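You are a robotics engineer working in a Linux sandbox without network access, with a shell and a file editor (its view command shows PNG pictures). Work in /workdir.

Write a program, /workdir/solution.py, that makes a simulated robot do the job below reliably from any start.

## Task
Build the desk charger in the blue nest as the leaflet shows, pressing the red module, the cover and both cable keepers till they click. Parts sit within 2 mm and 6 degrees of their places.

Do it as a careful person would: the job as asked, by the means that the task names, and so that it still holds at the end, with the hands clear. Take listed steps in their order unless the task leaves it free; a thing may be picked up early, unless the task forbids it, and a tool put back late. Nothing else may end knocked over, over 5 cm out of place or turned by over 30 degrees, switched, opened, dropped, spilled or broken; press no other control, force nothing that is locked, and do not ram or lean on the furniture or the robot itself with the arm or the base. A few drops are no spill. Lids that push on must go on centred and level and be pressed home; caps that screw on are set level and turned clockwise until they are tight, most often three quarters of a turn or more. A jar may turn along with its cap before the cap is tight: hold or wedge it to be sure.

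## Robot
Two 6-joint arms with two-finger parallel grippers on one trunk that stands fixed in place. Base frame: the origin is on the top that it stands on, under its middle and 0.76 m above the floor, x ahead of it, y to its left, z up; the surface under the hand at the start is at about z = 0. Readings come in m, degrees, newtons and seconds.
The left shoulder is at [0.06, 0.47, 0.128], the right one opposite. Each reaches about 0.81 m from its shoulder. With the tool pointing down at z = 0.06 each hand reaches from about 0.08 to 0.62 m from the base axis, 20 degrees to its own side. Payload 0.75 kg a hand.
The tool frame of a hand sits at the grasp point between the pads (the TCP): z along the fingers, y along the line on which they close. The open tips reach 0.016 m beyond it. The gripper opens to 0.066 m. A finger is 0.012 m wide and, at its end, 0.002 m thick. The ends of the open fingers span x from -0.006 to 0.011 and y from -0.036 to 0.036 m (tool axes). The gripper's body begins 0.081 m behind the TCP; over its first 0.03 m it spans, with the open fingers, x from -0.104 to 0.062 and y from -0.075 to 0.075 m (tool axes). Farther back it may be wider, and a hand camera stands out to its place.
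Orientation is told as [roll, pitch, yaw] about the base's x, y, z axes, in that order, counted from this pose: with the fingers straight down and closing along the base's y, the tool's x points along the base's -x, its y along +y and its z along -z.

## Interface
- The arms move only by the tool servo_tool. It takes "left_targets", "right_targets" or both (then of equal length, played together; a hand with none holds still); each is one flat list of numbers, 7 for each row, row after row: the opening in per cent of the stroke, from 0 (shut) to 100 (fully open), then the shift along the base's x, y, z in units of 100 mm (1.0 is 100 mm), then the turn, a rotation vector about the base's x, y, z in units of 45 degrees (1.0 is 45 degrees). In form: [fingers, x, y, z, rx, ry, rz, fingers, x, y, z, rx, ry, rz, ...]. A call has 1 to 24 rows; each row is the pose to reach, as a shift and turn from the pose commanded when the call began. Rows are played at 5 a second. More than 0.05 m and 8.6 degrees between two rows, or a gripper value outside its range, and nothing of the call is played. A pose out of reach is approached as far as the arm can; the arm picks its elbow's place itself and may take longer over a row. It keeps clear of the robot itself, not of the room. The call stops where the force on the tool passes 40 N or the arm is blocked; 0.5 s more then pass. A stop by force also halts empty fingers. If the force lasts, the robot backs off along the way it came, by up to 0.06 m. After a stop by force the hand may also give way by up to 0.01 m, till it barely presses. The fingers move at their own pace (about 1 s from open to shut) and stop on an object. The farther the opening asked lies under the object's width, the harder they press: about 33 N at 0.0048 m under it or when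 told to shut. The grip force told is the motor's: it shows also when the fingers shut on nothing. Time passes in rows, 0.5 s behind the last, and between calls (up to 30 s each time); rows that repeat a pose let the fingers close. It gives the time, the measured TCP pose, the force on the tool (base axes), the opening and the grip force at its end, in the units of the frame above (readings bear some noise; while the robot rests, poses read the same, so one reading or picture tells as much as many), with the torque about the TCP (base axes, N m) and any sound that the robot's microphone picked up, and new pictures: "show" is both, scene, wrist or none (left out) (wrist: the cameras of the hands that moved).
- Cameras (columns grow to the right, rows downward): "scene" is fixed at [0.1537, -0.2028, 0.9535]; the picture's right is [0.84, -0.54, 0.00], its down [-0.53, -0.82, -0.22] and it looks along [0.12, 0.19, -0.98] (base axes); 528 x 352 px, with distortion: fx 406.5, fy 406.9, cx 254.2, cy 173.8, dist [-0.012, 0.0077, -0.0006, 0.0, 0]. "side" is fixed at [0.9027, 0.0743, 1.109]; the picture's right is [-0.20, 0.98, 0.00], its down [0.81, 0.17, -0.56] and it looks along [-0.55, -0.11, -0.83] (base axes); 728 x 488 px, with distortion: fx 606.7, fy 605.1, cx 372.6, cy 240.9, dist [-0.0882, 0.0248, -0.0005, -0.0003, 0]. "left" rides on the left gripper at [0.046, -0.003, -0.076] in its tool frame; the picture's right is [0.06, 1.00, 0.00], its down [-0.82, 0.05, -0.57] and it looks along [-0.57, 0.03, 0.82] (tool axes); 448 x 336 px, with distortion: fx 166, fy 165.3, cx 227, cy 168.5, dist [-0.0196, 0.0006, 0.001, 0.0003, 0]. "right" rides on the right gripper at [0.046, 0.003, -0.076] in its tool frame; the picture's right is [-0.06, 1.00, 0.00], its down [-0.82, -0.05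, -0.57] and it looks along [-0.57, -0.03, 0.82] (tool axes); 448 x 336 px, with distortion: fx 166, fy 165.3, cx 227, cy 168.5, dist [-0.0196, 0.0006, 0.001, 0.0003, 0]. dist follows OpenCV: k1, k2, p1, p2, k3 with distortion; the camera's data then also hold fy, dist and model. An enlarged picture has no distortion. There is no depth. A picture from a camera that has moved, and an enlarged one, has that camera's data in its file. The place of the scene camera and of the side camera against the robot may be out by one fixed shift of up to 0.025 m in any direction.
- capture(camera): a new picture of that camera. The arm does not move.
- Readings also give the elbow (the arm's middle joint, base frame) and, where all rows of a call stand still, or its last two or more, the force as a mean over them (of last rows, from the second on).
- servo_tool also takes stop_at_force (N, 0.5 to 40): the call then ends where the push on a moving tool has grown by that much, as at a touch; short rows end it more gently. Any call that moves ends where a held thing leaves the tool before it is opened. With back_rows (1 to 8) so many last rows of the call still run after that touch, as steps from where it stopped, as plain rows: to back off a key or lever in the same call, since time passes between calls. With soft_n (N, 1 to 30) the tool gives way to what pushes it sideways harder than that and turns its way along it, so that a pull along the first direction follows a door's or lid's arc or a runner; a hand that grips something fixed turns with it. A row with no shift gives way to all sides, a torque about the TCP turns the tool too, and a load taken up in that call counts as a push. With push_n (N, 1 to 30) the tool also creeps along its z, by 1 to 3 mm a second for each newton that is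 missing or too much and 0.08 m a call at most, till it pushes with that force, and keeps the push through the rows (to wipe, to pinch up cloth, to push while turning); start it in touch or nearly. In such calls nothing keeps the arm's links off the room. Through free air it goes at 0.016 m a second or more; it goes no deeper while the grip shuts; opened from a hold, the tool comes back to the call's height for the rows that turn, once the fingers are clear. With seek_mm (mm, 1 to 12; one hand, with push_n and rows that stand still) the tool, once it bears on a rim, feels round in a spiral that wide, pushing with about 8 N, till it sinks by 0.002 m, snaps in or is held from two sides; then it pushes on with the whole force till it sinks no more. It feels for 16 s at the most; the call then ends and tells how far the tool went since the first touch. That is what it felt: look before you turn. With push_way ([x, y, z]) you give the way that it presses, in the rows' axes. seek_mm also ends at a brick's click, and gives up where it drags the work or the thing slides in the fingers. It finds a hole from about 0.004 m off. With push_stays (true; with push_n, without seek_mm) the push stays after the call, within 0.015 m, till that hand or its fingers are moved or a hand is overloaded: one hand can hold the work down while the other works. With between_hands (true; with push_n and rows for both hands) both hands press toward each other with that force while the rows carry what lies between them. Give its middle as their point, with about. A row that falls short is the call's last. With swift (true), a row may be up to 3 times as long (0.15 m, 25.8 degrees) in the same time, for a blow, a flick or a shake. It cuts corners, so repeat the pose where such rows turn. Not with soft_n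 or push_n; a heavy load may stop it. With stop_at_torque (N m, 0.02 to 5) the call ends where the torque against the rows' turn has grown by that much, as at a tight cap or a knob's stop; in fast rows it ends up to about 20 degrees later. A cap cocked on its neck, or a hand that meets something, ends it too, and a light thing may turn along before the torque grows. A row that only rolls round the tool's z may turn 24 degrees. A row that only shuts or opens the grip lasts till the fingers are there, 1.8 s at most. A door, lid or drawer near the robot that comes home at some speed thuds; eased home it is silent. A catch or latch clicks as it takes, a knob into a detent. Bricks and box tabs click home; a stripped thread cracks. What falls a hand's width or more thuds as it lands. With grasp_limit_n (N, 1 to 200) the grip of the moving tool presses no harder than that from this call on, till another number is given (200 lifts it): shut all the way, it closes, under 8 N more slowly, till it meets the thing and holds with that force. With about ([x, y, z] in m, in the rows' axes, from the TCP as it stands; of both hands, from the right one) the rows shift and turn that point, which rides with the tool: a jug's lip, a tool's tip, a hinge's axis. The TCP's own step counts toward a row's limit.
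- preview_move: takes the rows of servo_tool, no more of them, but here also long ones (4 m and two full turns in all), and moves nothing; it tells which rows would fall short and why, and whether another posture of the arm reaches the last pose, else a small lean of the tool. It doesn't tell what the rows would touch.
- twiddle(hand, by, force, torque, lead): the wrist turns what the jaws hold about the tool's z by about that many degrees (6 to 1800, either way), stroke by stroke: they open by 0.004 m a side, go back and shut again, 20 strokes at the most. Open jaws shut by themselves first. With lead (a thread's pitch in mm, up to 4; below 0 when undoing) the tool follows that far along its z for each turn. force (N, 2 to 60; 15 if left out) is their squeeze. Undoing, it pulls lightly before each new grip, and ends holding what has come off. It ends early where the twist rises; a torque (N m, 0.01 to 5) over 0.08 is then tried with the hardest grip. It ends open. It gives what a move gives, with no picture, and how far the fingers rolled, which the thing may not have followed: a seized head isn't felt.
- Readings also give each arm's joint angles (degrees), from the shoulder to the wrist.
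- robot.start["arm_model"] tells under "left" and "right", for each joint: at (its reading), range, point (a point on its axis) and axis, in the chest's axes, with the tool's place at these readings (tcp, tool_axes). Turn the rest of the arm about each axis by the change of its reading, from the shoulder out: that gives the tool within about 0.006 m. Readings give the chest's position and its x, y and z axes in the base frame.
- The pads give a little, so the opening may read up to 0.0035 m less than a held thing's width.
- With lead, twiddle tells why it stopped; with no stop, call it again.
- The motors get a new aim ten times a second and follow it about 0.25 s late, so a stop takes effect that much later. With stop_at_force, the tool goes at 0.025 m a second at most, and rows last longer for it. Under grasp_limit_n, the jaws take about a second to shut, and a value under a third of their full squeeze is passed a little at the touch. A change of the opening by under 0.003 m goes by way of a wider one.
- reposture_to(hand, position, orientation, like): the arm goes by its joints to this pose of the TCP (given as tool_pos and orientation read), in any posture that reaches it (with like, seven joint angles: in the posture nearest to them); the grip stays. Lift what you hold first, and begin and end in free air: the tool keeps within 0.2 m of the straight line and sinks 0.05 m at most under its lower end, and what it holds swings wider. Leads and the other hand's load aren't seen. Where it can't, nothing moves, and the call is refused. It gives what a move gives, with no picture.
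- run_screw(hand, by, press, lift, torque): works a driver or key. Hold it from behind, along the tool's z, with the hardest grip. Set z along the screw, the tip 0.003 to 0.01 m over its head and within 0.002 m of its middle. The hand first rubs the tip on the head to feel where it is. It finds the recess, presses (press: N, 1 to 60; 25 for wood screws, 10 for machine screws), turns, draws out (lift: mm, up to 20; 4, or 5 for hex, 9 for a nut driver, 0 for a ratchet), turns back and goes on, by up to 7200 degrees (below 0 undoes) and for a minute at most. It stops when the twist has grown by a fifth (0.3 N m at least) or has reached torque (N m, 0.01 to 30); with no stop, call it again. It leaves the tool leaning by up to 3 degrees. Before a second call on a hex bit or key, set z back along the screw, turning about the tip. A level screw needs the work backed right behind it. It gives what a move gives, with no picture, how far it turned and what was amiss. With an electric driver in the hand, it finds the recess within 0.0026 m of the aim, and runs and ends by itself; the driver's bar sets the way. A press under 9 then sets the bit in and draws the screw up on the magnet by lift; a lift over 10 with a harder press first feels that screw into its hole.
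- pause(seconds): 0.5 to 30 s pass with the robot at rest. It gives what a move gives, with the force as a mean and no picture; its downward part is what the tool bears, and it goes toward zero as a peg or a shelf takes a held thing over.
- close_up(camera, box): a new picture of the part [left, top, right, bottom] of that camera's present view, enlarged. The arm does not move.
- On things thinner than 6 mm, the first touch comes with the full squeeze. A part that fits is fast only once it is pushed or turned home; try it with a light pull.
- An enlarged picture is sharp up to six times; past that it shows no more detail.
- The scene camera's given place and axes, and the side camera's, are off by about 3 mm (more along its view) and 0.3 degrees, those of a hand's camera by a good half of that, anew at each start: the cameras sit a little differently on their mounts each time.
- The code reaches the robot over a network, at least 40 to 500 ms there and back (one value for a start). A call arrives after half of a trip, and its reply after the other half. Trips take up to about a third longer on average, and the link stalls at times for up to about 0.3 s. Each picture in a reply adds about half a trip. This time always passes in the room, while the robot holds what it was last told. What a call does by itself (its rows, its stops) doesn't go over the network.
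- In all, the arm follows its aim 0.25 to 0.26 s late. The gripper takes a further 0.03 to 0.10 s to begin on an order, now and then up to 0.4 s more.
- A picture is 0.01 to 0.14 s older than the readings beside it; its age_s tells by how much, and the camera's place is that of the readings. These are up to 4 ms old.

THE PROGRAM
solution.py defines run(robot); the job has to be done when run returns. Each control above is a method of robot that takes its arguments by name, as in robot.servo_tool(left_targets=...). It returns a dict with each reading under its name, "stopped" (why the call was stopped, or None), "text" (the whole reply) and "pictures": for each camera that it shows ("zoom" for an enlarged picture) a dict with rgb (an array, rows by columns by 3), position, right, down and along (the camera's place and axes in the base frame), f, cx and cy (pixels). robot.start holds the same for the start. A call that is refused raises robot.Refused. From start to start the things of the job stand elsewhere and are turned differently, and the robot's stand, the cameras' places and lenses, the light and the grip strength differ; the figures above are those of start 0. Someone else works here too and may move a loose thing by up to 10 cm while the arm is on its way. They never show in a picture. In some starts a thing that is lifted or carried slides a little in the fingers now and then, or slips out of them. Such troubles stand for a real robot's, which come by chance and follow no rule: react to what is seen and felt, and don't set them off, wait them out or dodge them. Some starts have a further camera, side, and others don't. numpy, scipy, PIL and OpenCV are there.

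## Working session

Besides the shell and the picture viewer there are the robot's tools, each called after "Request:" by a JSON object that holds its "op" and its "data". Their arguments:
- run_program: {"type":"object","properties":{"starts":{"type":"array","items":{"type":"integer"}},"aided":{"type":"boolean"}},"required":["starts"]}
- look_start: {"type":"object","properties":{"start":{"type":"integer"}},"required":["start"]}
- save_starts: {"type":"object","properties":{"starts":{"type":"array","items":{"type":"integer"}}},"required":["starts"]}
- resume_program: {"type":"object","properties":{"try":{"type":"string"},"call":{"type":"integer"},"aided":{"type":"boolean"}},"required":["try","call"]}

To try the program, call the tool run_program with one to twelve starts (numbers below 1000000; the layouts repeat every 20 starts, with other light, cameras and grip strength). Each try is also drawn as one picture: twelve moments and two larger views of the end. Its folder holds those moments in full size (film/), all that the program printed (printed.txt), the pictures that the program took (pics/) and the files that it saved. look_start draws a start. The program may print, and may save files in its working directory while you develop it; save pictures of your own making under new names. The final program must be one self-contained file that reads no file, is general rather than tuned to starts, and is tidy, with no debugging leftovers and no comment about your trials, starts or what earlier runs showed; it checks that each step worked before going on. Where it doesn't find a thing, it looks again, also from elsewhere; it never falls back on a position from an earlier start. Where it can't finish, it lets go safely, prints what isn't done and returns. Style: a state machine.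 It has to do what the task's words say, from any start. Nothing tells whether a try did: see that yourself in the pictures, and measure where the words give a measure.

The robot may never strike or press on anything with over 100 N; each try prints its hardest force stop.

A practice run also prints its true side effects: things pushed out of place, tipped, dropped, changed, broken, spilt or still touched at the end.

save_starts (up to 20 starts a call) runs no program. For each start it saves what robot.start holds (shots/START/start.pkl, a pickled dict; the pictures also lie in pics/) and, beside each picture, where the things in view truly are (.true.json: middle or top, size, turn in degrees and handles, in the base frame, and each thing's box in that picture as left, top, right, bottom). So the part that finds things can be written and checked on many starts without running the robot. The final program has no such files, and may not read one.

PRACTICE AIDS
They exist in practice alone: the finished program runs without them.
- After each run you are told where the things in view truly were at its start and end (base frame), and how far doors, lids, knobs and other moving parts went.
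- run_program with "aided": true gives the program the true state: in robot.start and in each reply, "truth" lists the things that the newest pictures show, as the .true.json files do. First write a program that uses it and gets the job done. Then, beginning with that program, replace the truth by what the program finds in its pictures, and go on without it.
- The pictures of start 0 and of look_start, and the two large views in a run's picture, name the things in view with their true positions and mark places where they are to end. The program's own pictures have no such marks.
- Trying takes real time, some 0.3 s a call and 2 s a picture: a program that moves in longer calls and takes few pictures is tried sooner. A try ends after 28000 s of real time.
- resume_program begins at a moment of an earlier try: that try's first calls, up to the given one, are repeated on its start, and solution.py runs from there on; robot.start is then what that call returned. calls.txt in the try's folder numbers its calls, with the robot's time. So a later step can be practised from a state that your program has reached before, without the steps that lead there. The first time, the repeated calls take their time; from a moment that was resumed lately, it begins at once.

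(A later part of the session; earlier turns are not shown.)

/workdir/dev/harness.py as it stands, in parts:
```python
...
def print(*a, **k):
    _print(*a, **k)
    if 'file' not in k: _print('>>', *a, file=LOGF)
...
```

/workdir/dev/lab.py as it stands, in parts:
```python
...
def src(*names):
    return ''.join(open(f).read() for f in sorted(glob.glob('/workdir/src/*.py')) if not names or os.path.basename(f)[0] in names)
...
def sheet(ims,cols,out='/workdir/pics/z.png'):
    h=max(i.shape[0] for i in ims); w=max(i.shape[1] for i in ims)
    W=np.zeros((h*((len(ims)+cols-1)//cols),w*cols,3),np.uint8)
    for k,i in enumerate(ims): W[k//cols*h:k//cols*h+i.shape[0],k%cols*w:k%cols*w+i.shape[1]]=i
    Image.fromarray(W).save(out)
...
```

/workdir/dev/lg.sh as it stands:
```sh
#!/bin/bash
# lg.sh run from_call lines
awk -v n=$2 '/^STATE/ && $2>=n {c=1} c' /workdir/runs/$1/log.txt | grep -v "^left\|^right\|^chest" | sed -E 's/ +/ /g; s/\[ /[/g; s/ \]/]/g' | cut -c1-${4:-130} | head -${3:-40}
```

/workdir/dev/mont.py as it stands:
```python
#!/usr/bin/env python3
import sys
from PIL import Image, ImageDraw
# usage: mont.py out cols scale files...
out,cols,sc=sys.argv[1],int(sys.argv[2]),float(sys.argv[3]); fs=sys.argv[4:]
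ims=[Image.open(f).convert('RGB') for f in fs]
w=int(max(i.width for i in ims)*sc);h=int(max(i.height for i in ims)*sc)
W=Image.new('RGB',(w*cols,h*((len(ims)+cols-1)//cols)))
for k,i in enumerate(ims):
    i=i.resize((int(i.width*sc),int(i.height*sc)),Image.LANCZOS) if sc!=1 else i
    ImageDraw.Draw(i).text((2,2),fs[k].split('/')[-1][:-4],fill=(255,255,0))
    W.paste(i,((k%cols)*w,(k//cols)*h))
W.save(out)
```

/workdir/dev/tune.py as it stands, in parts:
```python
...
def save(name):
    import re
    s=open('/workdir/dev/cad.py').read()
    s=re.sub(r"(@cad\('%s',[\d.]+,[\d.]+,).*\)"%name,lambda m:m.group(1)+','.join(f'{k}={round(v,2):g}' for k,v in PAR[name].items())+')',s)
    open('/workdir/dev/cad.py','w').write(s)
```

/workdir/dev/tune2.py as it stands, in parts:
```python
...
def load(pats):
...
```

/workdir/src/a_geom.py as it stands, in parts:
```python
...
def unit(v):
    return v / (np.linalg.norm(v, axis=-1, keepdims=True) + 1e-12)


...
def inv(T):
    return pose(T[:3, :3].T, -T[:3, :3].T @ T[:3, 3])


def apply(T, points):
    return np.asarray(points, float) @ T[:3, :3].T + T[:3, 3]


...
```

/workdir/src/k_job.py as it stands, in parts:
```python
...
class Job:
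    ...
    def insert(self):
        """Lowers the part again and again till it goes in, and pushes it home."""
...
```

View /tmp/m.png

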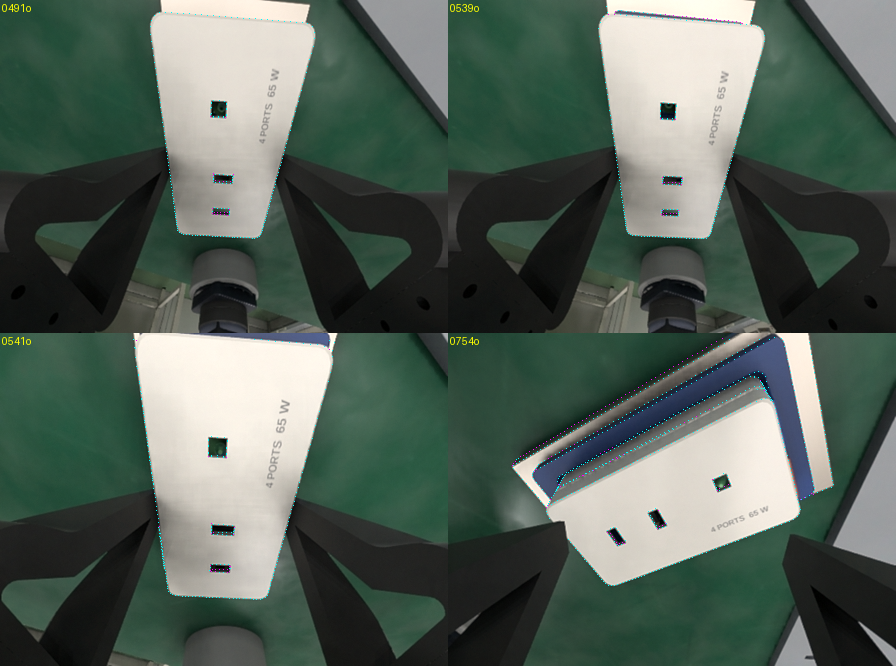

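```bash
cd /workdir && dev/lg.sh 022_start6 669 200 150 | grep -v "track\| mv" | head -50;  dev/lg.sh 022_start6 669 200 150 | grep -B12 -A22 "SOUND" | head -60
```

```text
STATE 669 top cover carry t=1242 real=2389
STATE 671 top cover align t=1248 real=2404
STATE 674 top cover insert t=1251 real=2415
 misfit [-0.57 -1.66 6.8 -0.73 0. 0.06]
 misfit [-0.61 -2.03 6.69 -0.83 0.21 -0.04]
 misfit [-0.87 -2.56 6.6 -0.83 0.11 -0.04]
 misfit [-0.92 -2.38 6.47 -0.12 0.59 -0.19]
 misfit [-0.13 -1.93 6.39 -0.67 0.13 0.1]
 misfit [-0.39 -1.76 6.6 -0.57 0.13 0.11]
 misfit [-0.32 -2.08 6.19 -0.77 0.13 -0.]
 misfit [-0.79 -2.07 6.54 0.02 0.59 -0.01]
 misfit [-0.03 -1.3 6.04 -0.53 0.05 0.25]
 misfit [-0.21 -1.38 5.64 -0.73 0.15 0.04]
 misfit [-0.08 -1.18 5.54 -0.63 0.05 0.04]
 misfit [-0.37 -1.19 5.93 0.53 0.53 0.17]
 misfit [-0.06 -1.88 6.27 -0.54 -0.05 0.21]
 misfit [-0.05 -1.78 5.97 -0.54 0.05 0.01]
 misfit [-0.03 -2.19 5.86 -0.73 0.06 0.]
 misfit [-0.41 -2.36 6.11 -0.12 0.24 0.22]
 misfit [-0.01 -2.02 5.89 -0.69 0.2 -0.12]
 misfit [0.04 -1.78 6. -0.59 0.09 -0.01]
 misfit [-0.13 -1.45 5.8 -0.59 0.09 -0.01]
 misfit [-0.29 -1.88 6.04 0. 0.14 0.17]
 misfit [-0.11 -1.55 6.21 -0.57 0.14 -0.]
 misfit [-0. -0.99 6.01 -0.47 0.04 0.]
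 misfit [-0.06 -1.33 5.81 -0.58 0.04 0.19]
 misfit [-0.38 -1.59 5.92 0.01 0.18 0.2]
 misfit [-0.17 -1.56 5.8 -0.72 0.16 0.04]
 misfit [0.05 -1.58 6.11 -0.43 0.06 0.05]
 misfit [-0.14 -1.71 5.91 -0.43 0.06 0.05]
 misfit [-0.26 -1.88 6.14 0.13 0.32 -0.04]
 SOUND 746 {'heard': 'snap'}
 misfit [0.35 1.09 -0.38 0.29 -0.29 0.1]
STATE 750 top cover check t=1379 real=2891
 misfit [-0.32 -0. 0.18 -0.08 0.43 0.68]
STATE 754 top cover accept t=1385 real=2903
STATE 754 first cable keeper find t=1385 real=2903
 adopt 0759 KEEPER [518.77 -4.77 8.83] yaw 27.5 tilt 0.3
 misfit [234.65 -275.49 -49.7 0.03 -0.35 -1.83]
STATE 759 first cable keeper choose t=1397 real=2923
 plan 2.02 left w 14 final lean 30/30 tip [-0. -0.75 8.2] goal [179.66 120.78 49.25]
STATE 759 first cable keeper pick t=1397 real=2923
STATE 769 first cable keeper carry t=1414 real=2954
STATE 771 first cable keeper align t=1422 real=2970
STATE 774 first cable keeper insert t=1425 real=2979
 SOUND 777 {'heard': 'snap'}
 misfit [0.45 -0.17 0.45 0.15 -0.08 -0.]
STATE 781 first cable keeper check t=1438 real=3008
>> END done 9 calls 781 t=1438 real=3008 cpu=173
 mv 738 l free to [188.68 124.56 64.69] miss [0.25 -0.57 0.9] F [0.3 -1.5 5.7] w 57.6
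 mv 739 l cont to [189.28 123.76 64.79] miss [0.83 -1.38 7.] F [-1.9 8.9 16.5] w 57.7
 misfit [0.05 -1.58 6.11 -0.43 0.06 0.05]
 mv 740 l cont to [188.77 124.26 64.79] miss [0.34 -0.87 1.] F [-0.2 2.9 6.8] w 57.7
 mv 741 l free to [188.89 123.96 64.8] miss [0.46 -1.18 1.02] F [1.5 1.2 8.8] w 57.7
 mv 742 l cont to [189.18 123.56 64.59] miss [0.73 -1.58 6.8] F [1.1 -1. 14.8] w 57.7
 misfit [-0.14 -1.71 5.91 -0.43 0.06 0.05]
 track 0743 COVER OK sup [0.81 0.81] inn [-0.16 0.12 0.4 0.56 0.64 -0.15] z 1.4
 track 0743 NEST OK sup [0.59 0.59] inn [0.49 0.18 -0. -0.37 -0.26 -0.08] z 1.0
 misfit [-0.26 -1.88 6.14 0.13 0.32 -0.04]
 mv 744 l cont to [187.86 127.1 60.98] miss [-0.47 1.89 -2.48] F [-0.3 3.1 2.5] w 57.7
 mv 745 l free to [187.87 126.59 61.49] miss [-0.47 1.39 -1.97] F [0.5 -2. 3.4] w 57.6
 SOUND 746 {'heard': 'snap'}
 mv 746 l cont to [188.16 126.1 58.] miss [-0.19 0.89 0.53] F [-0.3 1. 7.1] w 57.6
 misfit [0.35 1.09 -0.38 0.29 -0.29 0.1]
 mv 747 l cont to [188.25 126.11 57.99] miss [-0.17 1.03 0.62] F [-1.8 1.4 6.8] w 57.6
 mv 749 l cont to [187.81 128.96 65.84] miss [-1.24 2.67 -4.16] F [-1.8 7.9 -0.9] w 62.9
 mv 750 l free to [186.99 129.11 77.27] miss [-0.83 0.15 -4.57] F [0.1 -0.1 0.9] w 62.5
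STATE 750 top cover check t=1379 real=2891
 mv 751 l free to [163.48 126.6 127.65] miss [0.89 3.5 -4.84] F [-0.6 4.3 -0.3] w 65.6
 track 0752 NEST OK sup [0.9 0.9] inn [0.48 0.04 -0.42 -0.14 -0.45 0.22] z 2.1
 track 0752 COVER OK sup [0.81 0.82] inn [-0.88 -0.25 1.22 -0.18 0.76 -0.11] z 1.7
 mv 753 l free to [188.28 151.17 129.81] miss [-0.58 2.49 -3.58] F [-1.4 4. 0.] w 65.6
 track 0754 NEST OK sup [0.68 0.67] inn [0.23 -0.32 0.04 -0.25 0.22 -0.13] z 1.1
 track 0754 HOUSING OK sup [0.55] inn [0.1 0.96 -1.17 -0.29 -0.4 -0.87] z 3.1
 track 0754 COVER OK sup [0.8 0.8] inn [0.61 0.39 -0.27 -0.62 -0.73 -0.02] z 2.8
 misfit [-0.32 -0. 0.18 -0.08 0.43 0.68]
STATE 754 top cover accept t=1385 real=2903
STATE 754 first cable keeper find t=1385 real=2903
 mv 755 l free to [492.15 1.44 52.14] miss [0.53 2.76 -4.95] F [-1.4 -0.2 1.1] w 65.6
 mv 758 l free to [494.44 7.57 56.37] miss [-2.28 -1.01 -5.75] F [8.5 -9.9 2.] w 65.6
 adopt 0759 KEEPER [518.77 -4.77 8.83] yaw 27.5 tilt 0.3
 misfit [234.65 -275.49 -49.7 0.03 -0.35 -1.83]
STATE 759 first cable keeper choose t=1397 real=2923
 plan 2.02 left w 14 final lean 30/30 tip [-0. -0.75 8.2] goal [179.66 120.78 49.25]
--
 mv 771 l free to [183.94 112.97 99.6] miss [-0. 0.2 1.41] F [-0.7 2. -1.4] w 13.0
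STATE 771 first cable keeper align t=1422 real=2970
 track 0772 KEEPER OK sup [0.79 0.8] inn [-0.72 0.44 -0.33 1.92 2.59 0.32] z 1.2
 track 0772 NEST OK sup [0.88 0.88] inn [0.02 0.16 -0.22 0.09 0.02 -0.06] z 0.6
 track 0772 COVER OK sup [0.88] inn [0.41 -0.21 -0.32 -0.19 0.27 0.12] z 2.1
 mv 773 l free to [183.36 112.55 73.] miss [-0.74 -0.21 -3.19] F [4. -5.3 -0.7] w 13.0
 track 0774 KEEPER OK sup [0.76 0.76] inn [-0.29 -0.2 0.46 -0.26 1.23 0.03] z 0.8
 track 0774 NEST OK sup [0.85 0.86] inn [-0.12 -0.05 -0.77 0.09 0.81 0.18] z 3.1
 track 0774 COVER OK sup [0.81] inn [0.38 -0. 0.26 0.78 -0.62 0.13] z 3.3
STATE 774 first cable keeper insert t=1425 real=2979
 mv 775 l cont to [183.98 111.21 75.47] miss [-0.16 -1.47 0.82] F [1.7 -2.5 0.1] w 13.0
 mv 776 l free to [182.78 111.63 72.66] miss [-1.37 -1.06 -1.99] F [3.8 -7.8 -0.8] w 13.0
 SOUND 777 {'heard': 'snap'}
 mv 777 l cont to [183.67 112.64 69.67] miss [-0.48 -0.03 1.02] F [-2.4 5.7 -1.4] w 13.0
 misfit [0.45 -0.17 0.45 0.15 -0.08 -0.]
 mv 778 l cont to [184.07 112.54 69.48] miss [-0.08 -0.14 1.27] F [-0.7 3.9 0.4] w 13.0
 mv 780 l cont to [184.89 110.99 81.56] miss [0.81 -1.64 0.18] F [2. -7.3 0.3] w 19.0
 mv 781 l free to [184.89 110.15 97.83] miss [0.01 -0.85 0.28] F [2.5 -7.8 0.6] w 19.0
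STATE 781 first cable keeper check t=1438 real=3008
>> END done 9 calls 781 t=1438 real=3008 cpu=173
```

```bash
cd /workdir && python - <<'E'
import pickle,glob
seen=set()
for f in sorted(glob.glob('runs/022_start6/v/0*.pkl')):
    d=pickle.load(open(f,'rb'))
    for t in d['truth'] or []:
        if t['name'] in('top cover','lower housing','light guide','orange port block','mains inlet'):
            k=(t['name'],tuple(t['centre']),t.get('yaw'))
            if k not in seen and (int(f[-8:-4])>440 or t['name']=='top cover'):
                seen.add(k); print(f[-8:-4],t['name'],t['centre'],t['size'],t.get('yaw'),t.get('tilt'))
E
dev/lg.sh 022_start6 469 24 150; python dev/mont.py /tmp/m.png 2 1 runs/022_start6/v/047[1-9].png
```

```text
0019 top cover [0.457, 0.062, 0.018] [0.112, 0.058, 0.018] -90.0 0
0442 lower housing [0.189, 0.125, 0.026] [0.112, 0.058, 0.02] 29.0 0
0442 mains inlet [0.146, 0.101, 0.033] [0.018, 0.026, 0.021] 29.0 0
0442 orange port block [0.237, 0.137, 0.033] [0.018, 0.021, 0.021] 30.0 0
0442 light guide [0.21, 0.141, 0.036] [0.012, 0.012, 0.032] 133.0 0
0462 lower housing [0.188, 0.125, 0.026] [0.112, 0.058, 0.02] 30.0 0
0462 mains inlet [0.146, 0.101, 0.032] [0.018, 0.026, 0.021] 29.0 0
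0462 orange port block [0.237, 0.138, 0.032] [0.018, 0.021, 0.021] 30.0 0
0462 light guide [0.21, 0.141, 0.036] [0.012, 0.012, 0.032] 134.0 0
0467 orange port block [0.237, 0.138, 0.033] [0.018, 0.021, 0.021] 30.0 0
0467 light guide [0.209, 0.141, 0.036] [0.012, 0.012, 0.032] 134.0 0
0488 top cover [0.455, 0.063, 0.046] [0.112, 0.058, 0.018] -90.0 1
0491 top cover [0.191, 0.127, 0.07] [0.112, 0.058, 0.018] 30.0 0
0495 top cover [0.456, 0.061, 0.044] [0.112, 0.058, 0.018] -90.0 1
0515 top cover [0.457, 0.061, 0.018] [0.112, 0.058, 0.018] -90.0 0
0536 top cover [0.458, 0.061, 0.058] [0.112, 0.058, 0.018] -90.0 1
0539 top cover [0.19, 0.125, 0.072] [0.112, 0.058, 0.018] 30.0 0
0541 mains inlet [0.146, 0.1, 0.032] [0.018, 0.026, 0.021] 29.0 0
0541 top cover [0.189, 0.126, 0.049] [0.112, 0.058, 0.018] 30.0 0
0551 lower housing [0.188, 0.124, 0.026] [0.112, 0.058, 0.02] 29.0 0
0551 light guide [0.209, 0.14, 0.036] [0.012, 0.012, 0.032] 133.0 0
0551 top cover [0.19, 0.125, 0.049] [0.112, 0.058, 0.018] 30.0 1
0561 orange port block [0.237, 0.137, 0.032] [0.018, 0.021, 0.021] 29.0 2
0571 orange port block [0.237, 0.137, 0.033] [0.018, 0.021, 0.021] 29.0 2
0600 mains inlet [0.146, 0.1, 0.032] [0.018, 0.026, 0.021] 30.0 1
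0610 top cover [0.189, 0.125, 0.049] [0.112, 0.058, 0.018] 30.0 0
0624 mains inlet [0.145, 0.1, 0.033] [0.018, 0.026, 0.021] 30.0 0
0624 top cover [0.454, 0.063, 0.039] [0.112, 0.058, 0.018] -90.0 1
0644 top cover [0.456, 0.062, 0.018] [0.112, 0.058, 0.018] -90.0 0
0669 top cover [0.459, 0.06, 0.051] [0.112, 0.058, 0.018] -90.0 0
0672 top cover [0.189, 0.124, 0.068] [0.112, 0.058, 0.018] 29.0 0
0674 top cover [0.187, 0.124, 0.049] [0.112, 0.058, 0.018] 30.0 0
0684 mains inlet [0.145, 0.1, 0.032] [0.018, 0.026, 0.021] 29.0 3
0684 orange port block [0.237, 0.136, 0.032] [0.018, 0.021, 0.021] 29.0 0
0684 top cover [0.188, 0.121, 0.049] [0.112, 0.058, 0.018] 29.0 0
0694 top cover [0.188, 0.122, 0.049] [0.112, 0.058, 0.018] 30.0 0
0704 mains inlet [0.145, 0.1, 0.032] [0.018, 0.026, 0.021] 30.0 2
0704 orange port block [0.237, 0.136, 0.032] [0.018, 0.021, 0.021] 30.0 0
0704 top cover [0.188, 0.123, 0.048] [0.112, 0.058, 0.018] 30.0 1
0724 top cover [0.188, 0.122, 0.049] [0.112, 0.058, 0.018] 29.0 0
0752 lower housing [0.188, 0.125, 0.026] [0.112, 0.058, 0.02] 29.0 0
0752 mains inlet [0.145, 0.101, 0.033] [0.018, 0.026, 0.021] 29.0 0
0752 orange port block [0.236, 0.138, 0.033] [0.018, 0.021, 0.021] 29.0 0
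0752 light guide [0.209, 0.141, 0.036] [0.012, 0.012, 0.032] 133.0 0
0752 top cover [0.188, 0.125, 0.042] [0.112, 0.058, 0.018] 29.0 0
STATE 469 blue port block accept t=892 real=1599
STATE 469 top cover inspect t=892 real=1599
 mv 470 l free to [181.15 132.31 98.26] miss [-0.45 -1.79 0.81] F [1.2 -5.1 0.9] w 66.0
 track 0471 BOARD OK sup [0.53 0.53] inn [0.15 -0.12 0.76 0.2 -0.09 0.1] z 1.4
 track 0471 HOUSING OK sup [0.55] inn [-0.06 0.37 0.63 0.68 0.05 0.05] z 2.2
 track 0471 NEST OK sup [0.86] inn [-0.22 -0.27 -0.53 -0.02 -0.28 -0.] z 1.6
 track 0471 HOUSING OK sup [0.56] inn [-0.04 0.32 0.62 0.79 0.1 0.03] z 2.2
 misfit [0.03 0.22 0.41 0.4 -0.13 0.38]
 track 0471 BOARD OK sup [0.53] inn [0.11 0.11 0.35 0.28 -0.15 0.08] z 0.9
 misfit [-0.42 -0.34 -0.36 -0.51 0.1 0.01]
 track 0471 GUIDE OK sup [0.65] inn [-0.02 -0.06 0.4 -0.29 -0.09 0.24] z 0.6
 misfit [0.54 -0.29 0.1 0.07 0.18 1.2]
 track 0471 COOLER OK sup [0.52] inn [0.08 -0.27 -0.23 0.1 -0.12 0.31] z 1.1
 misfit [0.07 -0.41 -0.15 0.13 -0.07 -0.3]
 track 0471 MODULE OK sup [0.49] inn [-0.07 -0.32 -0.01 -0.27 -0.12 -0.] z 1.1
 misfit [-0.15 -0.12 -0.09 -0.26 0.35 -0.43]
 track 0471 INLET OK sup [0.6] inn [0.23 -0.36 -1.32 0.14 -0.05 0.2] z 3.0
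 misfit [0.71 0.42 -0.76 0.09 -0.13 -0.11]
 track 0471 ORANGE_PORT OK sup [0.59] inn [0.28 1.54 1.31 2.16 0.45 0.3] z 4.3
 misfit [0.14 0.23 -0.12 0.24 0.16 0.12]
 track 0471 BLUE_PORT OK sup [0.84] inn [0.53 -0.77 -0.92 -2.08 -1.34 0.42] z 3.1
 misfit [0.37 -0.37 -0.55 -0.9 0.46 0.09]
STATE 471 top cover find t=895 real=1606
 mv 472 l free to [424.26 83.01 108.69] miss [2.76 4.14 -1.97] F [-0.8 1.8 -2.1] w 66.0
```

View /tmp/m.png

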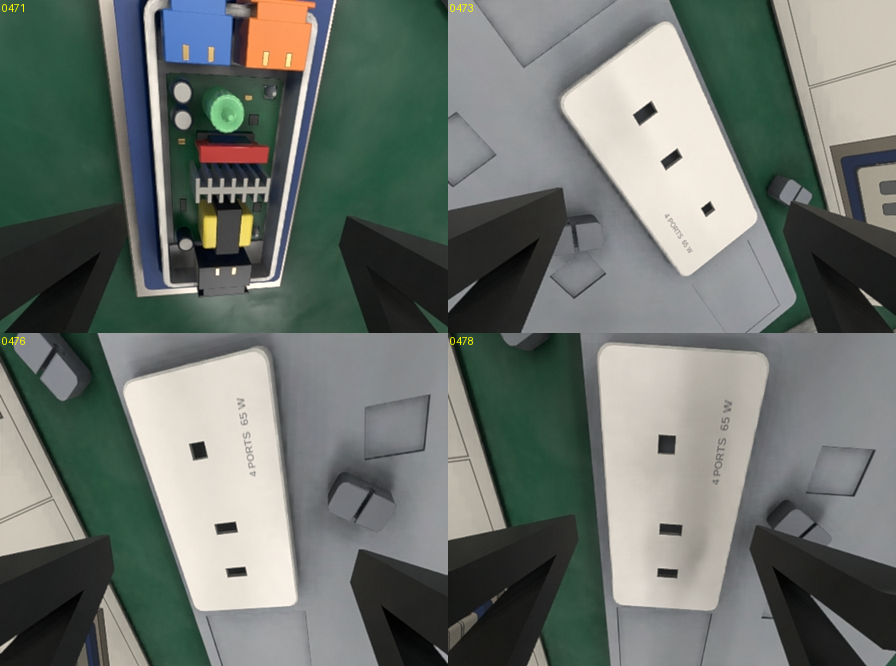

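```bash
cd /workdir && python - <<'E'
import pickle,numpy as np,sys
sys.path.insert(0,'dev')
from lab import *
from PIL import Image
import glob
g=src()
globals().update(g if isinstance(g,dict) else vars(g))
ims=[]
for n in ('0541','0551','0561','0600','0674','0684','0752','0754'):
    d=pickle.load(open(f'runs/022_start6/v/{n}.pkl','rb'))
    im=Image.open(f'runs/022_start6/v/{n}.png')
    T=[t[1] for t in d['things'] if t[0]=='COVER'][0]
    G=[t[1] for t in d['things'] if t[0]=='GUIDE'][0]
    def pr(p):
        l=apply(inv(d['camera']),p); return l[:2]/l[2]*d['f']+d['centre']
    c=pr(apply(T,(27,4,18))); tip=pr(apply(G,(0,0,32)))
    x,y=int(c[0]),int(c[1])
    crop=im.crop((x-22,y-22,x+22,y+22)).resize((264,264),Image.BICUBIC)
    a=np.array(crop); u,v=((tip-(x-22,y-22)+0.5)*6).astype(int)
    a[max(v-1,0):v+2,max(u-1,0):u+2]=(255,0,0)
    ims.append(a)
Image.fromarray(np.vstack([np.hstack(ims[:4]),np.hstack(ims[4:])])).save('/tmp/m.png')
E
cat dev/lab.py | head -20; dev/lg.sh 022_start6 671 22 150
```

```text
import sys,pickle,glob,time,json,os
from PIL import Image
import numpy as np
np.set_printoptions(precision=3,suppress=True,linewidth=170)
def src(*names):
    return ''.join(open(f).read() for f in sorted(glob.glob('/workdir/src/*.py')) if not names or os.path.basename(f)[0] in names)
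def logs(pat):
    out=[]
    for d in sorted(glob.glob('/workdir/runs/'+pat)):
        if not os.path.exists(d+'/log.pkl'): continue
        for e in pickle.load(open(d+'/log.pkl','rb')):
            e['dir']=d; e['run']=os.path.basename(d); out.append(e)
    return out
def pic_of(e):
    return dict(e['cam'],rgb=np.array(Image.open(f"{e['dir']}/{e['name']}.png").convert('RGB')))
def sheet(ims,cols,out='/workdir/pics/z.png'):
    h=max(i.shape[0] for i in ims); w=max(i.shape[1] for i in ims)
    W=np.zeros((h*((len(ims)+cols-1)//cols),w*cols,3),np.uint8)
    for k,i in enumerate(ims): W[k//cols*h:k//cols*h+i.shape[0],k%cols*w:k%cols*w+i.shape[1]]=i
    Image.fromarray(W).save(out)
STATE 671 top cover align t=1248 real=2404
 track 0672 COVER OK sup [0.85 0.85] inn [-0.05 -0.17 0.17 -0.41 -0.08 0.09] z 1.0
 track 0672 NEST OK sup [0.93 0.93] inn [-0.21 -0.45 -0.1 -0.12 0.09 0.06] z 0.8
 mv 673 l free to [188.82 124.47 66.78] miss [-0.25 -0.26 -0.52] F [2.7 -3.8 1.1] w 57.4
 track 0674 COVER OK sup [0.76 0.76] inn [0.02 -0.56 0.74 -1.28 0.35 0.15] z 4.6
 track 0674 NEST OK sup [0.95 0.91] inn [-0.25 -0.01 -0.24 -0.16 -0.16 -0.] z 0.8
STATE 674 top cover insert t=1251 real=2415
 mv 675 l cont to [188.7 124.06 66.95] miss [-0.18 -0.63 1.81] F [0.2 -0.1 1.8] w 57.4
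 mv 676 l free to [188.7 123.86 67.04] miss [-0.18 -0.83 1.9] F [-1.1 5.2 -0.8] w 57.4
 mv 677 l cont to [189.09 123.16 66.83] miss [0.19 -1.54 7.69] F [-3.3 4.1 11.8] w 57.4
 misfit [-0.57 -1.66 6.8 -0.73 0. 0.06]
 mv 678 l cont to [189.29 122.87 67.03] miss [0.41 -1.83 1.89] F [-0.1 -1.3 2.9] w 57.4
 mv 679 l free to [189.29 122.87 67.03] miss [0.41 -1.83 1.89] F [0.7 1.8 4.1] w 57.4
 mv 680 l cont to [189.28 122.87 66.72] miss [0.38 -1.83 7.58] F [-2.7 6.4 11.5] w 57.4
 misfit [-0.61 -2.03 6.69 -0.83 0.21 -0.04]
 mv 681 l cont to [189.49 122.66 67.03] miss [0.61 -2.03 1.89] F [-1.1 0. 1.9] w 57.4
 mv 682 l free to [189.39 122.87 67.03] miss [0.51 -1.83 1.89] F [-0.5 -2. 2.1] w 57.4
 mv 683 l cont to [189.28 122.26 66.63] miss [0.39 -2.44 7.48] F [-0.4 -2.4 13.9] w 57.4
 misfit [-0.87 -2.56 6.6 -0.83 0.11 -0.04]
 track 0684 COVER OK sup [0.81 0.81] inn [-0.4 0.46 -0.1 0.66 0.88 -0.15] z 2.7
 track 0684 NEST OK sup [0.92 0.93] inn [-0. 0.12 -0.35 -0.28 -0.36 -0.15] z 1.3
 misfit [-0.92 -2.38 6.47 -0.12 0.59 -0.19]Traceback (most recent call last):
  File "<stdin>", line 7, in <module>
TypeError: vars() argument must have __dict__ attribute
```

View /tmp/m.png

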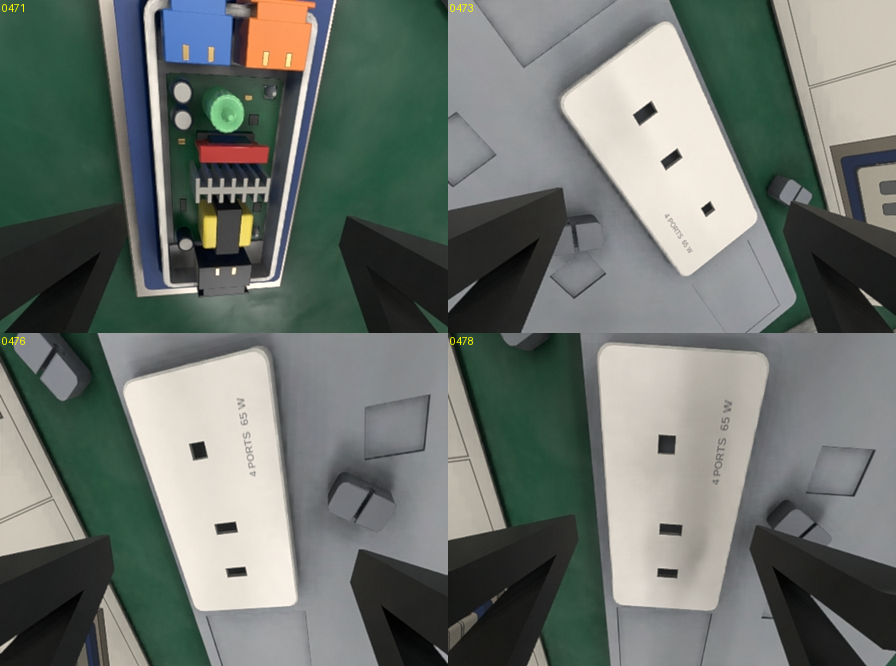

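```bash
cd /workdir && cat > /tmp/z.py <<'E'
import sys
sys.path.insert(0,'dev')
from lab import *
exec(src())
ims=[]
for n in ('0541','0551','0561','0600','0674','0684','0752','0754'):
    d=pickle.load(open(f'runs/022_start6/v/{n}.pkl','rb'))
    im=Image.open(f'runs/022_start6/v/{n}.png')
    T=[t[1] for t in d['things'] if t[0]=='COVER'][0]
    G=[t[1] for t in d['things'] if t[0]=='GUIDE'][0]
    def pr(p):
        l=apply(inv(d['camera']),p); return l[:2]/l[2]*d['f']+d['centre']
    c=pr(apply(T,(27,4,18))); tip=pr(apply(G,(0,0,32)))
    x,y=int(c[0]),int(c[1])
    crop=im.crop((x-22,y-22,x+22,y+22)).resize((264,264),Image.BICUBIC)
    a=np.array(crop); u,v=((tip-(x-22,y-22)+0.5)*6).astype(int)
    a[max(v-1,0):v+2,max(u-1,0):u+2]=(255,0,0)
    ims.append(a)
Image.fromarray(np.vstack([np.hstack(ims[:4]),np.hstack(ims[4:])])).save('/tmp/m.png')
E
python /tmp/z.py
```

```text
(no output)
```

View /tmp/m.png

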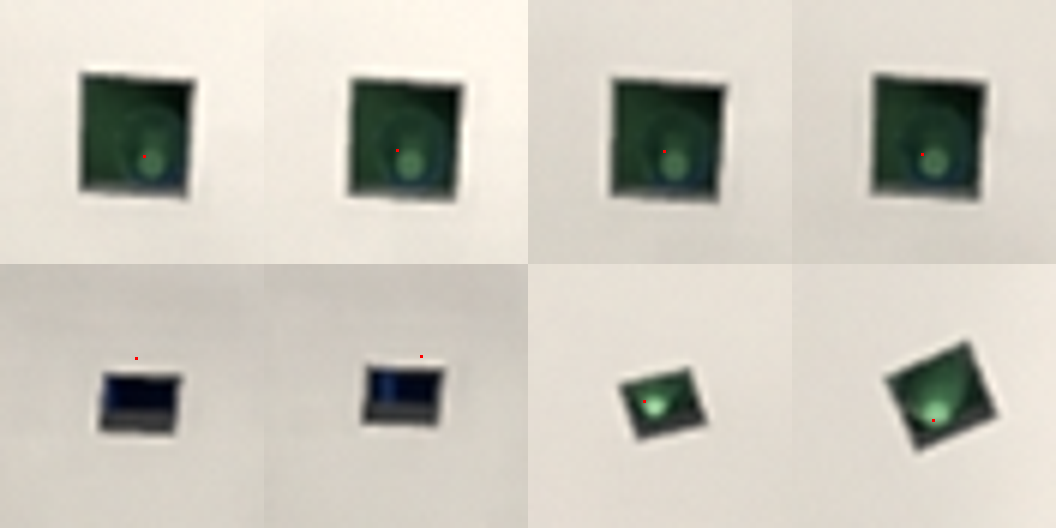

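```bash
cd /workdir && cat > /tmp/z.py <<'E'
import sys
sys.path.insert(0,'dev')
from lab import *
exec(src())
rows=[]
for f in glob.glob('runs/0[12]*/v/0*.pkl'):
    try: d=pickle.load(open(f,'rb'))
    except Exception: continue
    if not isinstance(d,dict) or 'things' not in d: continue
    C=[t for t in d['things'] if t[0]=='COVER']
    if not C or C[0][2]: continue
    T=C[0][1]
    for s in (1,-1):
        p=apply(T,(56*s,0,9)); l=apply(inv(d['camera']),p)
        if l[2]<20: continue
        c=l[:2]/l[2]*d['f']+d['centre']
        ray=unit(d['camera'][:3,3]-p); face=ray@T[:3,0]*s
        if 60<c[0]<390 and 40<c[1]<300 and face>0.2: rows.append((face*d['f']/l[2],s,f,c,d['f']/l[2],C[0][3]))
ims=[]
for s in (1,-1):
    for sc,_,f,c,k,fit_ in sorted([r for r in rows if r[1]==s],key=lambda r:-r[0])[:6]:
        print(s,f,round(sc,2),fit_)
        im=Image.open(f[:-4]+'.png'); r=int(36*k)
        ims.append(np.array(im.crop((int(c[0]-r),int(c[1]-r),int(c[0]+r),int(c[1]+r))).resize((330,330),Image.BICUBIC)))
sheet(ims,4,'/tmp/m.png')
E
python /tmp/z.py
```

```text
1 runs/016_start9/v/0075.pkl 1.34 False
1 runs/016_start9/v/0070.pkl 1.34 False
1 runs/022_start1/v/0084.pkl 1.33 False
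1 runs/022_start1/v/0086.pkl 1.28 False
1 runs/022_start5/v/0064.pkl 1.25 False
1 runs/022_start5/v/0062.pkl 1.15 False
-1 runs/022_start1/v/0049.pkl 1.15 False
-1 runs/022_start6/v/0036.pkl 1.15 False
-1 runs/022_start2/v/0035.pkl 1.14 False
-1 runs/019_start1/v/0024.pkl 1.12 False
-1 runs/015_start2/v/0023.pkl 1.12 False
-1 runs/014_start7/v/0028.pkl 1.12 False
```

View /tmp/m.png

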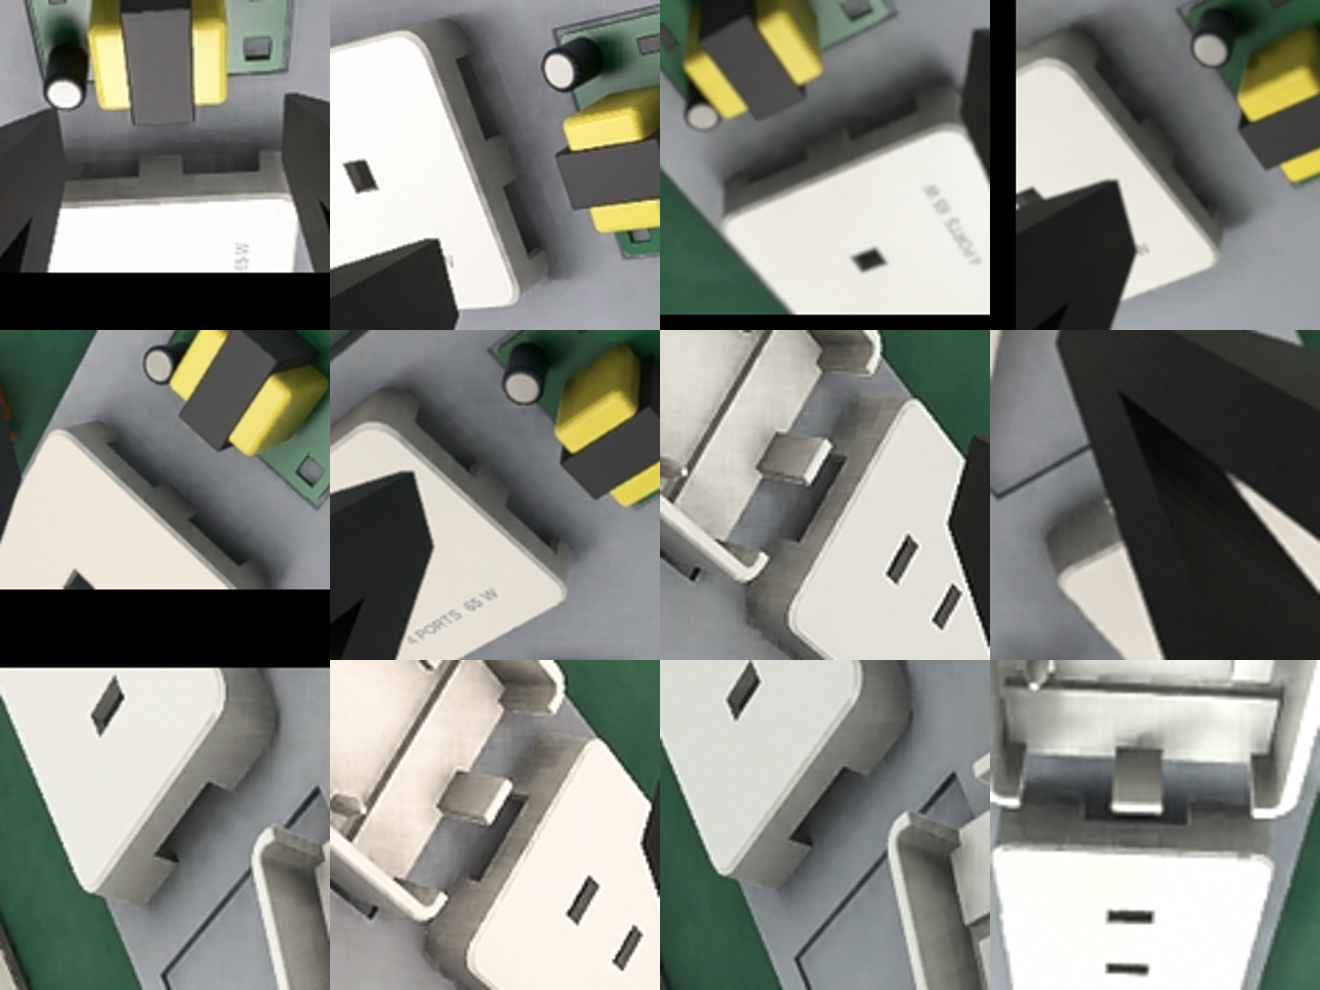

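```bash
cd /workdir && for s in 1 5 6; do grep -B14 "light guide: it is not" runs/022_start$s/log.txt | grep -v " mv" | sed -E 's/ +/ /g'; done; grep -B16 "did not close" runs/022_start1/log.txt | sed -E 's/ +/ /g'; for s in 1 5 6; do grep -B6 "no way to take" runs/022_start$s/log.txt | grep "adopt" | head -4; done
```

```text
 track 0134 GUIDE OK sup [0.4 0.41] inn [ 0.32 0.43 -0.86 1.26 1.54 0.92] z 2.0
STATE 134 light guide carry t=277 real=547
STATE 135 light guide align t=280 real=552
 track 0136 GUIDE OK sup [0.36 0.36] inn [ 0.71 -0.2 -0.82 -0.69 -0.89 -0.45] z 1.6
 track 0136 BOARD OK sup [0.6 0.57] inn [-0.76 1.12 0.2 0.29 -0.06 -0.03] z 2.4
 track 0136 NEST OK sup [0.65] inn [ 0.45 -0.35 -0.18 -0.34 0.29 -0.4 ] z 3.5
 track 0136 HOUSING OK sup [0.63] inn [-0.39 0.17 0.37 0.01 0.33 0.32] z 2.3
 track 0138 GUIDE NO sup [0.26 0.26] inn [ 0.09 0.2 -0.7 -0.15 0.64 0.36] z -1.0
>> light guide: it is not in the fingers as it should be
 plan 0.47 right w 12 final lean 2/0 tip [ 0. -0. 11.] goal [ 178.2 -132.05 20.69]
STATE 113 light guide pick t=252 real=497
 track 0116 GUIDE OK sup [0.78 0.76] inn [-0.36 -0.67 1.48 -0.54 0.08 -0.44] z 2.0
 track 0122 GUIDE OK sup [0.52 0.51] inn [ 1.04 -0.31 -0.91 -1.14 -1.89 -0.16] z 2.4
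STATE 122 light guide carry t=270 real=528
STATE 124 light guide align t=278 real=547
 track 0125 GUIDE NO sup [0.33 0.34] inn [ 0.24 -0.37 -2.31 0.56 1.7 0.2 ] z -1.0
>> light guide: it is not in the fingers as it should be
 plan 0.53 left w 12 final lean 14/15 tip [ 1.01 0.58 12.65] goal [207.64 140.18 20.29]
STATE 118 light guide pick t=236 real=504
 track 0120 GUIDE OK sup [0.71 0.72] inn [-0.57 -0.17 0.53 0.09 0.5 3.66] z 1.0
 track 0127 GUIDE OK sup [0.52 0.54] inn [ 0.41 0.69 -0.76 -1. 2.01 3.09] z 2.5
STATE 127 light guide carry t=250 real=528
STATE 128 light guide align t=255 real=537
 track 0129 GUIDE NO sup [0.29 0.28] inn [-0.44 -0.76 -0.36 -0.84 0.78 -1.01] z -1.0
>> light guide: it is not in the fingers as it should be
STATE 215 cooling block find t=416 real=757
 mv 217 l free to [-112.91 377.88 201. ] miss [0.12 1.61 1.4 ] F [1.1 1.6 1. ] w 65.4
 mv 218 r free to [ 265.44 -189.13 72.5 ] miss [-0.09 1.09 -0.78] F [ 2.5 1. -0.7] w 66.2
 mv 220 r free to [ 279.29 -180.23 62.39] miss [-0.22 -0.3 -1.03] F [ 0.6 0.7 -2.2] w 66.2
 adopt 0221 COOLER [ 269.75 -186.44 1.07] yaw -37.0 tilt 89.6
 misfit [-159.35 -35.96 -30.12 -24.95 -91.13 -43.76]
STATE 221 cooling block choose t=435 real=773
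 plan 8.08 right w 30 stage lean 13/0 tip [ 3. 0. 20.] goal [ 243. -240. 5.]
STATE 221 cooling block pick t=435 real=776
 mv 222 r free to [ 276.82 -196.69 53.87] miss [-0.52 0.22 1.23] F [-0.8 -2. -0.2] w 38.8
 track 0223 COOLER OK sup [0.49 0.51] inn [ 0.03 2. -1.14 -1.86 0.8 0.89] z 2.3
 mv 224 r free to [ 273.79 -193.62 36.16] miss [-0.3 0.67 -0.75] F [ 3.7 2.7 -1.5] w 38.8
 mv 225 r free to [ 270.85 -192.29 20.05] miss [-0.49 -0.21 -1.26] F [ 1.1 -0.6 -2.9] w 38.8
 mv 226 r free to [ 271.47 -191.68 22.04] miss [0.12 0.4 0.74] F [-1.1 -1.5 0.3] w 38.8
 mv 227 r free to [ 270.66 -192.29 20.55] miss [-0.68 -0.21 -0.76] F [-0.4 -0.4 -1.3] w 38.8
 mv 228 r free to [ 271.07 -191.89 21.55] miss [-0.27 0.19 0.24] F [-0.6 0. -0.6] w 38.8
>> cooling block: the fingers did not close on it as planned
   adopt 0324 MODULE [257.71 131.5    3.05] yaw 0.7 tilt 94.3
   adopt 0348 MODULE [257.32 131.95   2.39] yaw -171.8 tilt 86.5
   adopt 0372 MODULE [257.6  131.88   2.46] yaw -173.6 tilt 86.2
   adopt 0396 MODULE [257.44 131.95   2.37] yaw 4.0 tilt 97.5
   adopt 0277 MODULE [265.02 -78.88   1.41] yaw 64.5 tilt 87.4
   adopt 0300 MODULE [267.59 -78.87   1.61] yaw -158.2 tilt 94.4
   adopt 0323 MODULE [266.76 -79.34   1.37] yaw -155.5 tilt 95.6
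   adopt 0365 MODULE [264.74 -78.85   1.24] yaw 63.5 tilt 87.1
   adopt 0217 COOLER [262.48 -63.09   0.63] yaw 121.4 tilt 81.1
   adopt 0331 MODULE [270.02 241.49   0.5 ] yaw -138.0 tilt 93.0
```

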